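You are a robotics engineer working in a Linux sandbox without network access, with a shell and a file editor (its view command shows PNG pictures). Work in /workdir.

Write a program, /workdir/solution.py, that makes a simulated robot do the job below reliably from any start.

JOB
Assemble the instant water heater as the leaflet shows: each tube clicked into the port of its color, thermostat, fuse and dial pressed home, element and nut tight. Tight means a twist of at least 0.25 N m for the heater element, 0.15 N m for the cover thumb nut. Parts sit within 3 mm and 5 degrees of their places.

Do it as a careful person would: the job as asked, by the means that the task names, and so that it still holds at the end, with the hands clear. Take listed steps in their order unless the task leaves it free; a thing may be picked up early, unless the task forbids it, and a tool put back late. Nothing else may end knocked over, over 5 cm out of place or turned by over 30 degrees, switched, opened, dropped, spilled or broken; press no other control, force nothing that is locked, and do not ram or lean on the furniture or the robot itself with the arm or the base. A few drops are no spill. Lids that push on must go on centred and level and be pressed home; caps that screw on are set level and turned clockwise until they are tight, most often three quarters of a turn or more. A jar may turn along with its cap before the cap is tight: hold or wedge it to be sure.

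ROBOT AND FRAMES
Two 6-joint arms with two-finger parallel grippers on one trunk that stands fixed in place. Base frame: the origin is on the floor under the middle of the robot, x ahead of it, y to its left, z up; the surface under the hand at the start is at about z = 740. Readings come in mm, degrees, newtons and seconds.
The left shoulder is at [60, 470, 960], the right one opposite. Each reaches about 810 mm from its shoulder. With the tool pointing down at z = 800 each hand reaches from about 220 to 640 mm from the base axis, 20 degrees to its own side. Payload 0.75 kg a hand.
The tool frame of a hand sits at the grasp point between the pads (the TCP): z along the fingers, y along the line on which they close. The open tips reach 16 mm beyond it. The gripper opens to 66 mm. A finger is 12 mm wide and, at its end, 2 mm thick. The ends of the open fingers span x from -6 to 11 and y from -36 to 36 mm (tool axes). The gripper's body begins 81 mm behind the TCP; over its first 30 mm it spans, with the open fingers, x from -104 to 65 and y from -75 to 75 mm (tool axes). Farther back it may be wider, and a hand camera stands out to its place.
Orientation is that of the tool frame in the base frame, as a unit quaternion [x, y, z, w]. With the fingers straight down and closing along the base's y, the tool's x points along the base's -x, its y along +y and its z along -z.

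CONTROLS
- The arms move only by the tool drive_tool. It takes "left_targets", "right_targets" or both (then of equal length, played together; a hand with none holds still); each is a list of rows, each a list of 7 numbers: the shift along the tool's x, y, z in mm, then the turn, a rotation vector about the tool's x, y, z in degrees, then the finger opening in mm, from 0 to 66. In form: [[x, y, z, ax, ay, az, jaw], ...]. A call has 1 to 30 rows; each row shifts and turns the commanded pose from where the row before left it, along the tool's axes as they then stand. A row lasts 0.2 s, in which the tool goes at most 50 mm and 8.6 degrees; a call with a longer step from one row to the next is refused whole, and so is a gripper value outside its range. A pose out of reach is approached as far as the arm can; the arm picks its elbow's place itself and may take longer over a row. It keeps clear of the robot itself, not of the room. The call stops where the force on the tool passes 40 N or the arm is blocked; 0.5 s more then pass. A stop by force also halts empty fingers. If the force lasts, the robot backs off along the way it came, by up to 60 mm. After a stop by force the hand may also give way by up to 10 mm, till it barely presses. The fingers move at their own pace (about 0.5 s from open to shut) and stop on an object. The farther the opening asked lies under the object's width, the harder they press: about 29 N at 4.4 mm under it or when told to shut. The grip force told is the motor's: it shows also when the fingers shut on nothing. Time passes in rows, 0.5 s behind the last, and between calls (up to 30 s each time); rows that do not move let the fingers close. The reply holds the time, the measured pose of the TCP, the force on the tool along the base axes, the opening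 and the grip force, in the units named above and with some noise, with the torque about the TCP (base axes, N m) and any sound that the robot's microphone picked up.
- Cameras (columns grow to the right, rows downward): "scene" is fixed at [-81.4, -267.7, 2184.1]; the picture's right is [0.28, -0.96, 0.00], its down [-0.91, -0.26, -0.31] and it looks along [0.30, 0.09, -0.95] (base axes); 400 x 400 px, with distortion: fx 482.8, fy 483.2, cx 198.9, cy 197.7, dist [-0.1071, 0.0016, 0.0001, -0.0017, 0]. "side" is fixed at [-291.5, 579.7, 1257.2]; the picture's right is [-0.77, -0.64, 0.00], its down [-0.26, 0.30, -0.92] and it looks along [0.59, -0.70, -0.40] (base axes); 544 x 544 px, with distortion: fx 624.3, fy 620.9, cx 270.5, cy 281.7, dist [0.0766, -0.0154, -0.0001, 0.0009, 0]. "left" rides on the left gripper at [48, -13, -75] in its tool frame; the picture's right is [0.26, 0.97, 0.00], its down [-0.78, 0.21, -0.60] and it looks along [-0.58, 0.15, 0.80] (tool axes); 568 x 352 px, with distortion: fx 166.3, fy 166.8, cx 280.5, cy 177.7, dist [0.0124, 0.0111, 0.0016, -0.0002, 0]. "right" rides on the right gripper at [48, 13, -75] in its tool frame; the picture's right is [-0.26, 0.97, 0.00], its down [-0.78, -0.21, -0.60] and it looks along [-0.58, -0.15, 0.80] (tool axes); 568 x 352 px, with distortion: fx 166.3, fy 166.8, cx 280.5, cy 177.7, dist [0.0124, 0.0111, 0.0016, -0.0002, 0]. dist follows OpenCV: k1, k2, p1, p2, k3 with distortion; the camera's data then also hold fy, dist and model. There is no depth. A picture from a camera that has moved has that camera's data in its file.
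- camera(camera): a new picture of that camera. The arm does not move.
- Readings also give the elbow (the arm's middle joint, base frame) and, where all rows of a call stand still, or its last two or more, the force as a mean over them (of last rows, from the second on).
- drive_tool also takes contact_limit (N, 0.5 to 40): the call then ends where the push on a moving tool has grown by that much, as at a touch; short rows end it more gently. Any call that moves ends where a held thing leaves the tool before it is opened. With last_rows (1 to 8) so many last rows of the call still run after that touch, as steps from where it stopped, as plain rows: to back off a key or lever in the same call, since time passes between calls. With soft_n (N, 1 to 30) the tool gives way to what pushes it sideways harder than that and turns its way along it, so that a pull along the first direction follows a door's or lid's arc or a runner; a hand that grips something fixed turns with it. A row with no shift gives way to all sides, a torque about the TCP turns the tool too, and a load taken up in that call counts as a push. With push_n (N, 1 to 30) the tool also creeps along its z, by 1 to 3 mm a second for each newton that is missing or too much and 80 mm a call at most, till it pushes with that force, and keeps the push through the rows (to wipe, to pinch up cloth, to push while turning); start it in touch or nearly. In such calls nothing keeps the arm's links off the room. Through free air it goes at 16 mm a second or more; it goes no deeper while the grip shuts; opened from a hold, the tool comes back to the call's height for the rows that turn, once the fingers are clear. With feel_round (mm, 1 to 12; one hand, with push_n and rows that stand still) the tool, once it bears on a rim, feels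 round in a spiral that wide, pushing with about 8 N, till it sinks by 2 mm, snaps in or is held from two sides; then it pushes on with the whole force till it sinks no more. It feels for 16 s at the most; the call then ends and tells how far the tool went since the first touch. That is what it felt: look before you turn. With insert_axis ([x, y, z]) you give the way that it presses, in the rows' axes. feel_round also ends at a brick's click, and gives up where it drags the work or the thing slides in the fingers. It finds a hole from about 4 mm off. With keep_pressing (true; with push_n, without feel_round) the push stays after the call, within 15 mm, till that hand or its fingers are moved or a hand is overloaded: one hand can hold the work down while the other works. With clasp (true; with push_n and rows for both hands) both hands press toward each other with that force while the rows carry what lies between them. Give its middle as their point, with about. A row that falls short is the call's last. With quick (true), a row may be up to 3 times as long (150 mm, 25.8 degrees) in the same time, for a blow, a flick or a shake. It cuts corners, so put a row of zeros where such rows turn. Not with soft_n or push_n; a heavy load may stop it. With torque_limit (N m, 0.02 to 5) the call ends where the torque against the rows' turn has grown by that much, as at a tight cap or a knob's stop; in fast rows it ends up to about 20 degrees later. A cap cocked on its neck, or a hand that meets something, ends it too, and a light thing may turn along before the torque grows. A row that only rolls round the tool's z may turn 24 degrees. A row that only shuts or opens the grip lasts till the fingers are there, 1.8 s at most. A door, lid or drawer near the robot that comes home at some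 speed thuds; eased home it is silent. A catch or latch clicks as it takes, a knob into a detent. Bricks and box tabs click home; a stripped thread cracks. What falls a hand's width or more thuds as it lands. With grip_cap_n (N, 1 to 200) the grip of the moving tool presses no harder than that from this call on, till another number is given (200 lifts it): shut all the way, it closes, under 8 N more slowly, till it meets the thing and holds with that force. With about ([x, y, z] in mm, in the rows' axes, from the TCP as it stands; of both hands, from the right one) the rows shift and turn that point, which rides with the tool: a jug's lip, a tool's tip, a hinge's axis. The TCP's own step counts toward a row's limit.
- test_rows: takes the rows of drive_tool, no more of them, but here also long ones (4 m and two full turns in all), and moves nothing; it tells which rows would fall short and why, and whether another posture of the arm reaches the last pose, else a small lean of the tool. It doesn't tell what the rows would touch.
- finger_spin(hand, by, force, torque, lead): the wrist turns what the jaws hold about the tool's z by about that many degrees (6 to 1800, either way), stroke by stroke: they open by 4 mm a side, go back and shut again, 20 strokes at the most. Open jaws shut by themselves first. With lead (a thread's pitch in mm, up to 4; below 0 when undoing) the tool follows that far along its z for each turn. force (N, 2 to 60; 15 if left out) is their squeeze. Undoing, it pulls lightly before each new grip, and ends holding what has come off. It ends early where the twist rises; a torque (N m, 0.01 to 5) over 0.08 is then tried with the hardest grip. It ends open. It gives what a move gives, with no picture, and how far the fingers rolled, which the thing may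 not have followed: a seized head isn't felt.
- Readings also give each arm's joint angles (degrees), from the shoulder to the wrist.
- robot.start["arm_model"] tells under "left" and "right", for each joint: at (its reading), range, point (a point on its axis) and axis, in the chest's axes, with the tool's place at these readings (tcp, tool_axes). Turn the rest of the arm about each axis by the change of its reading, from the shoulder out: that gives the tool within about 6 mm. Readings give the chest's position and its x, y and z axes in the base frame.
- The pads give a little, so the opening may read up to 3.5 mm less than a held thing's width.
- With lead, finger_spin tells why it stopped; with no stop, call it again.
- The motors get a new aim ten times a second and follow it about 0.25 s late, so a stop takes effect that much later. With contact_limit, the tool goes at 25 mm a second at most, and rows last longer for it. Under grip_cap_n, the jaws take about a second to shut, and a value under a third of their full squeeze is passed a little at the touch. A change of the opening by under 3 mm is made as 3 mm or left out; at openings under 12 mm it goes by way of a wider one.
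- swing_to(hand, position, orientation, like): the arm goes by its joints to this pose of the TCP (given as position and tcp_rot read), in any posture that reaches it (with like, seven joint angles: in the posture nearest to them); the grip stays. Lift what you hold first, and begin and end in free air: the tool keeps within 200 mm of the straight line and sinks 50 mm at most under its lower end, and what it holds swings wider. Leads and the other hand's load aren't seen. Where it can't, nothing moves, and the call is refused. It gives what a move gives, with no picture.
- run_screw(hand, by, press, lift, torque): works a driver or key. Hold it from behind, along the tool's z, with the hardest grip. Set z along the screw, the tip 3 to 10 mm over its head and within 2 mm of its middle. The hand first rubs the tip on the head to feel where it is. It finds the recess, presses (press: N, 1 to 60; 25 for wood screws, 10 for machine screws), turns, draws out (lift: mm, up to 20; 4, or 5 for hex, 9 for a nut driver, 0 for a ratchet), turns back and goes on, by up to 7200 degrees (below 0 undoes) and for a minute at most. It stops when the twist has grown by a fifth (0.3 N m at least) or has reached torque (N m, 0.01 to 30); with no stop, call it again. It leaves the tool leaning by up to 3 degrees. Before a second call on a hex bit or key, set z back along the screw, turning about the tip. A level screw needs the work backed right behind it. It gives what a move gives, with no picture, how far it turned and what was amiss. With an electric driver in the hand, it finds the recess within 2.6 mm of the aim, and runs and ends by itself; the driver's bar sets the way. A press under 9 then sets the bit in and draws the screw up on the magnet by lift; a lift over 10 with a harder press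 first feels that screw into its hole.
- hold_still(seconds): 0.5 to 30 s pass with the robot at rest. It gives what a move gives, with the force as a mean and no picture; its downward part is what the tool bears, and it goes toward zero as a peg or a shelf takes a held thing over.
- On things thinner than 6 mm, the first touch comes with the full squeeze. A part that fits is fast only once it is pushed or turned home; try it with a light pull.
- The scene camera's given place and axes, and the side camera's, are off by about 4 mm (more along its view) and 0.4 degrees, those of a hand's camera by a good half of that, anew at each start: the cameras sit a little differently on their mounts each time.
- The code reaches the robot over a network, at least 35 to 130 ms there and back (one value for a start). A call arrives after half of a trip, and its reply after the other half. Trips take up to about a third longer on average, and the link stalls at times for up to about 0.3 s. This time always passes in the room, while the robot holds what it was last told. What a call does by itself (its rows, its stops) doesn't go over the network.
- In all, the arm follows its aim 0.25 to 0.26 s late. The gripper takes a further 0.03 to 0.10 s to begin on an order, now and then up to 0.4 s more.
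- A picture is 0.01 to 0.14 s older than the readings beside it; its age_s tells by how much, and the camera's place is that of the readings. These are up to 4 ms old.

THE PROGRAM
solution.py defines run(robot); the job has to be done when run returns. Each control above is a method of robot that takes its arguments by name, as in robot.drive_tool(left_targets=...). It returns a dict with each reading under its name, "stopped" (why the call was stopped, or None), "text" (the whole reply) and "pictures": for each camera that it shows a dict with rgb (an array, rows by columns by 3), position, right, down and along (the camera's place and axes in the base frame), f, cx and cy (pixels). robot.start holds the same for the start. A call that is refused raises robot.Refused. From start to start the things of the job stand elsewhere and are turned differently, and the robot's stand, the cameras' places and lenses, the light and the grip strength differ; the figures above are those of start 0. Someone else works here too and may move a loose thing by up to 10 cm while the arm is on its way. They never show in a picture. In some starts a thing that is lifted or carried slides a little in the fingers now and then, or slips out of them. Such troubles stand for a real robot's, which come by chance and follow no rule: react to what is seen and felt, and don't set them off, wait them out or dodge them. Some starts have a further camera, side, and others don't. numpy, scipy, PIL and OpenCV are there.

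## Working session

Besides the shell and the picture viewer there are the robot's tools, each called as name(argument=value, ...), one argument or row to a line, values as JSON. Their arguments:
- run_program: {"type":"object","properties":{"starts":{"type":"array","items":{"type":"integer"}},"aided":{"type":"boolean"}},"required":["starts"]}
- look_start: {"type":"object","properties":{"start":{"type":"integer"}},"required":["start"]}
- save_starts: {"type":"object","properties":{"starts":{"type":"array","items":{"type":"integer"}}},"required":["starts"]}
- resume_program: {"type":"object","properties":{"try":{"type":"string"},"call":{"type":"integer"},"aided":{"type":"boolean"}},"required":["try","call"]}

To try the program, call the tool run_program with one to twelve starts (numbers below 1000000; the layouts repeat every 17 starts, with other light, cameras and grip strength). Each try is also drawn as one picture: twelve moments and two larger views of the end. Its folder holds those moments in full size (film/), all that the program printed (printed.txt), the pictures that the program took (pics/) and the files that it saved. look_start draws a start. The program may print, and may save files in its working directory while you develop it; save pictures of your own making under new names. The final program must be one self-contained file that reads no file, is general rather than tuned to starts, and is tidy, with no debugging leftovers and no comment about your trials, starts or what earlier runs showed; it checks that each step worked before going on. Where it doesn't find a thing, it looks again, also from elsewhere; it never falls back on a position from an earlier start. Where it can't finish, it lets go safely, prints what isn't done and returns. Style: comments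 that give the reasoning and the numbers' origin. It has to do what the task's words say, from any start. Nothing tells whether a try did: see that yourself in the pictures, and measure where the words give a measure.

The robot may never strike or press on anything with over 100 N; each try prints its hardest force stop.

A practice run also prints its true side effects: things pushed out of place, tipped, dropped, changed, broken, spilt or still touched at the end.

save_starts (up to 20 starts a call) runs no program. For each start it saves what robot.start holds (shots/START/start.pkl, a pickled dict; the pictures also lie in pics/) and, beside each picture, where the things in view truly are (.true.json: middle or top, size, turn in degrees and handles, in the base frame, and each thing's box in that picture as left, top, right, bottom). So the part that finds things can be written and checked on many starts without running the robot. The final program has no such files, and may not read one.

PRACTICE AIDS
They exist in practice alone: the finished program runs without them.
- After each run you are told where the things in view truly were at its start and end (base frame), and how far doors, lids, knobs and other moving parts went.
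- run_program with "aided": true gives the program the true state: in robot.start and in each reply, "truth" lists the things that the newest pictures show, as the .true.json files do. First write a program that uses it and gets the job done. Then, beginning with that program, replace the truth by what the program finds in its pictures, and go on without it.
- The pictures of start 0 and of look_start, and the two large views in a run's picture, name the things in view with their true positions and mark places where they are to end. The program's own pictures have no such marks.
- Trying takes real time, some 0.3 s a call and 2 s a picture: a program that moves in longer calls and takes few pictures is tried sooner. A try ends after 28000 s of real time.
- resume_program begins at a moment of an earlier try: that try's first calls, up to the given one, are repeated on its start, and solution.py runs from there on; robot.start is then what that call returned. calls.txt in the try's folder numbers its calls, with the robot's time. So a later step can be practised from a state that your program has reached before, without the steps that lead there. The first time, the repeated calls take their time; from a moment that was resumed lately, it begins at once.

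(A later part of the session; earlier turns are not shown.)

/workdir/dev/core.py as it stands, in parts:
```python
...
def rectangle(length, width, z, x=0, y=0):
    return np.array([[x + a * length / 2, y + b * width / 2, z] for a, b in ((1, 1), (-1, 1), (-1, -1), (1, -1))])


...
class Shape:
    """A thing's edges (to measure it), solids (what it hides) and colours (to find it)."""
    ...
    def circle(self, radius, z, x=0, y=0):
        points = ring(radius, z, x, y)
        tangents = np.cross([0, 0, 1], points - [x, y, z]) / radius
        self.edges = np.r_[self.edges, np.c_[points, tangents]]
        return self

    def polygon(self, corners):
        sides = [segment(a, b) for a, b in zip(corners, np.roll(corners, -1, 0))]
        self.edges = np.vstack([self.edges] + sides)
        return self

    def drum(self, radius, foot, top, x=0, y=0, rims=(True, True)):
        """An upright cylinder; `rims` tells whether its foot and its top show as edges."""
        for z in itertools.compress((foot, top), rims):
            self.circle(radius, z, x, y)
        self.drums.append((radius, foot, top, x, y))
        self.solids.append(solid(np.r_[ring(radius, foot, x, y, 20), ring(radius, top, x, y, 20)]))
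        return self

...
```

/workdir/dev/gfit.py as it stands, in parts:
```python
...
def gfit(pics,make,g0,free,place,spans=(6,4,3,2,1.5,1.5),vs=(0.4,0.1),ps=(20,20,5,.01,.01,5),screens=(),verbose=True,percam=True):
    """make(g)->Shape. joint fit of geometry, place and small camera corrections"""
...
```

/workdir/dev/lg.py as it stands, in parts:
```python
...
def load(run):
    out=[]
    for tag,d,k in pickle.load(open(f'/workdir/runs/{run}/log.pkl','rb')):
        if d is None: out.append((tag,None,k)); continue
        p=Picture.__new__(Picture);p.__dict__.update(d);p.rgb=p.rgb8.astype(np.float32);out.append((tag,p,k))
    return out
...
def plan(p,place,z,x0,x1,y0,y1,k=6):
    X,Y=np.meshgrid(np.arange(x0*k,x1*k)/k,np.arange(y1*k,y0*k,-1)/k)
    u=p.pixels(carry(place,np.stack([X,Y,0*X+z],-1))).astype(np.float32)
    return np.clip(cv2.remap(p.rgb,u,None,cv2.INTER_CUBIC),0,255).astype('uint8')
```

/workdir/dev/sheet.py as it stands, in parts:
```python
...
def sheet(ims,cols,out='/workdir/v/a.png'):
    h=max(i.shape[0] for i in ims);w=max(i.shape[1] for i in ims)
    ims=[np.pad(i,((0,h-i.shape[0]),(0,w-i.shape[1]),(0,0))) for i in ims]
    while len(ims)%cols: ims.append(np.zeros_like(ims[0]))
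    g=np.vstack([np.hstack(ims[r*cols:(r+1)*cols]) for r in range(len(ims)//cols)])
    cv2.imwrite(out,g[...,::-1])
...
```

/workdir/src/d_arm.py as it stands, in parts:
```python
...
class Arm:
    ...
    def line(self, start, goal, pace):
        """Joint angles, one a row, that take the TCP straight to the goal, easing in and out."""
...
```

View /workdir/v/a.png

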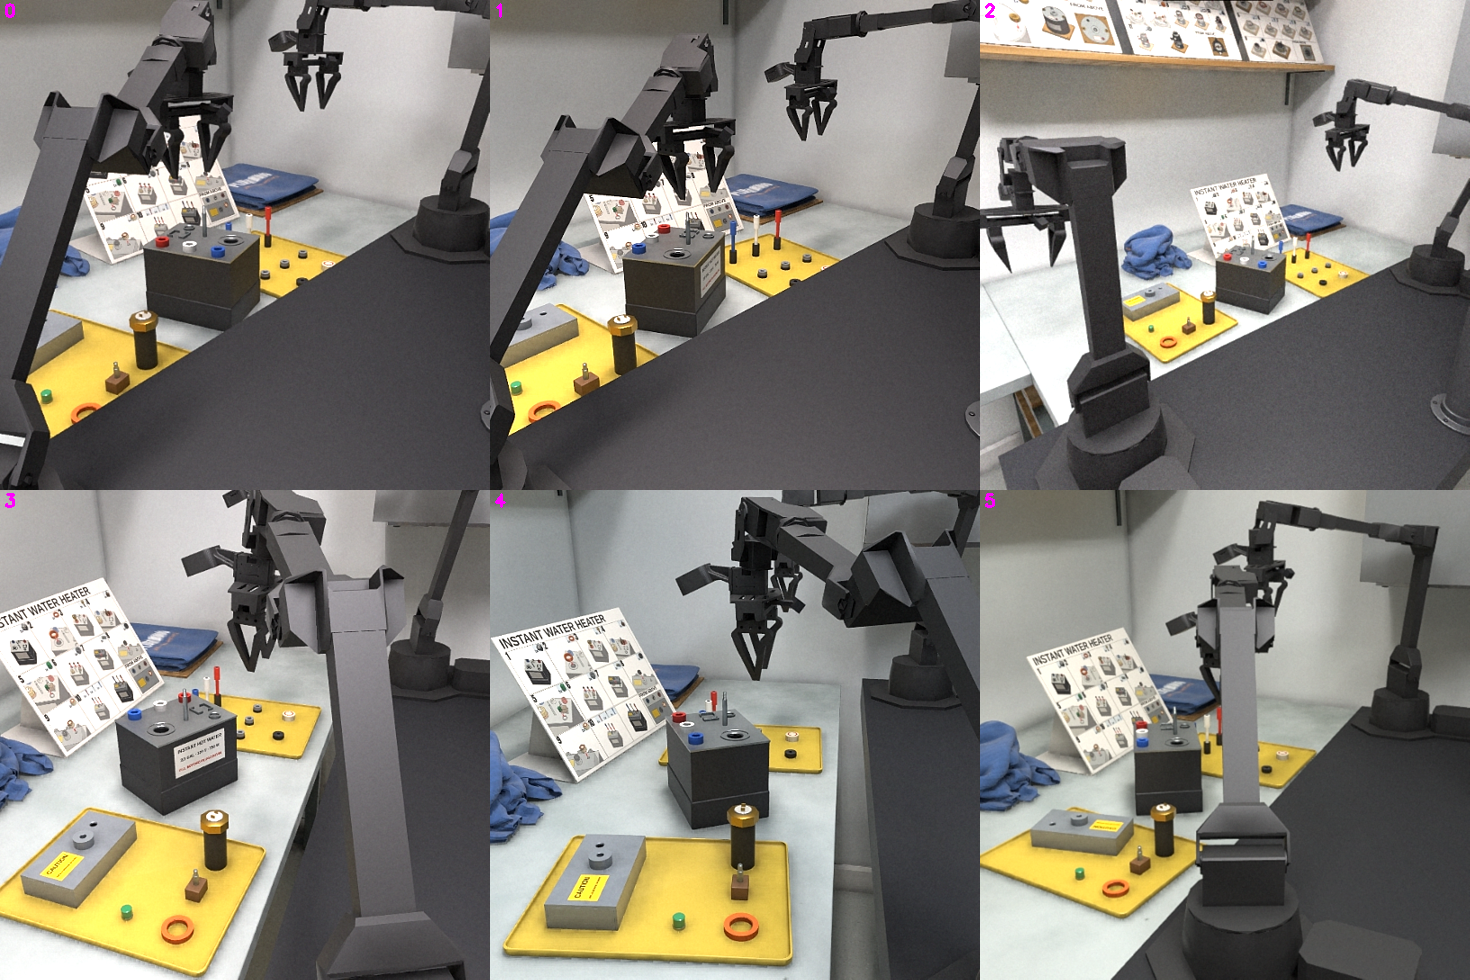

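```bash
cd /workdir && cat > dev/t1.py <<'EOF'
from gfit import *
L=load('007_start12')
pics=[p for t,p,k in L if 'case' in k];P=L[5][2]['case']
def mk(g):
    s=Shape().polygon(rectangle(g['l'],g['w'],0)).circle(g['hr'],g['hz'],g['hx'],g['hy'])
    s.drum(g['sr'],0,47,g['sx'],g['sy'],rims=(False,False)).circle(g['s2'],g['sh'],g['sx'],g['sy'])
    for x in(-55,0,55): s.drum(g['pr'],0,g['ph'],x,g['py']).circle(g['pi'],g['ph'],x,g['py'])
    return s
g0=dict(l=172,w=132,hr=13.3,hz=0,hx=-46.9,hy=-19.4,sr=3.95,sx=6,sy=-20,s2=3.1,sh=57.1,pr=12,ph=11.7,pi=6.55,py=48)
g,P,Ps=gfit(pics,mk,g0,list(g0),P,spans=(3,2,1.5,1.5),vs=(1,.3),ps=(2,2,2,.5,.5,.5))
def grid(im,x0,x1,y0,y1,k,step=5):
    im=im.copy()
    for x in range(int(np.ceil(x0/step))*step,x1,step):
        cv2.line(im,((x-x0)*k,0),((x-x0)*k,8),(255,0,0));cv2.putText(im,str(x),((x-x0)*k-8,20),0,.35,(255,0,0))
        for y in range(int(np.ceil(y0/step))*step,y1,step): cv2.circle(im,((x-x0)*k,(y1-y)*k),1,(0,255,0),-1)
    for y in range(int(np.ceil(y0/step))*step,y1,step): cv2.putText(im,str(y),(0,(y1-y)*k+3),0,.35,(255,0,0))
    return im
ims=[]
for z in(0,3,4):
  for idx,box in(((0,1,2,3),(-75,-19,-48,8)),((4,5,6,7),(24,80,-33,23)),((8,9,10,11),(24,80,-71,-15))):
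    im=np.mean([(lambda a:(a-a.mean())/a.std()*45+140)(plan(pics[i],Ps[i],z,*box,k=9).astype(float)) for i in idx],0).clip(0,255).astype('uint8')
    ims.append(grid(im,*box,9))
sheet(ims,3)
EOF
python3 dev/t1.py
```

```text
n 5339 mad 0.13 place [ 365.02 -116.34  881.  ] yaw -113.7 l=172.12(0.07) w=132.00(0.07) hr=13.83(0.02) hz=0.16(0.07) hx=-46.97(0.05) hy=-19.85(0.04) sr=3.99(0.01) sx=6.01(0.04) sy=-19.94(0.04) s2=3.08(0.03) sh=57.66(0.09) pr=11.96(0.01) ph=11.80(0.04) pi=6.31(0.02) py=48.06(0.03)/workdir/dev/gfit.py:12: RuntimeWarning: invalid value encountered in divide
  u=p.pixels(W);a=p.pixels(carry(P,e[:,:3]+.1*e[:,3:]))-u;nn=a[:,::-1]*[-1,1]/np.linalg.norm(a,axis=1)[:,None]
```

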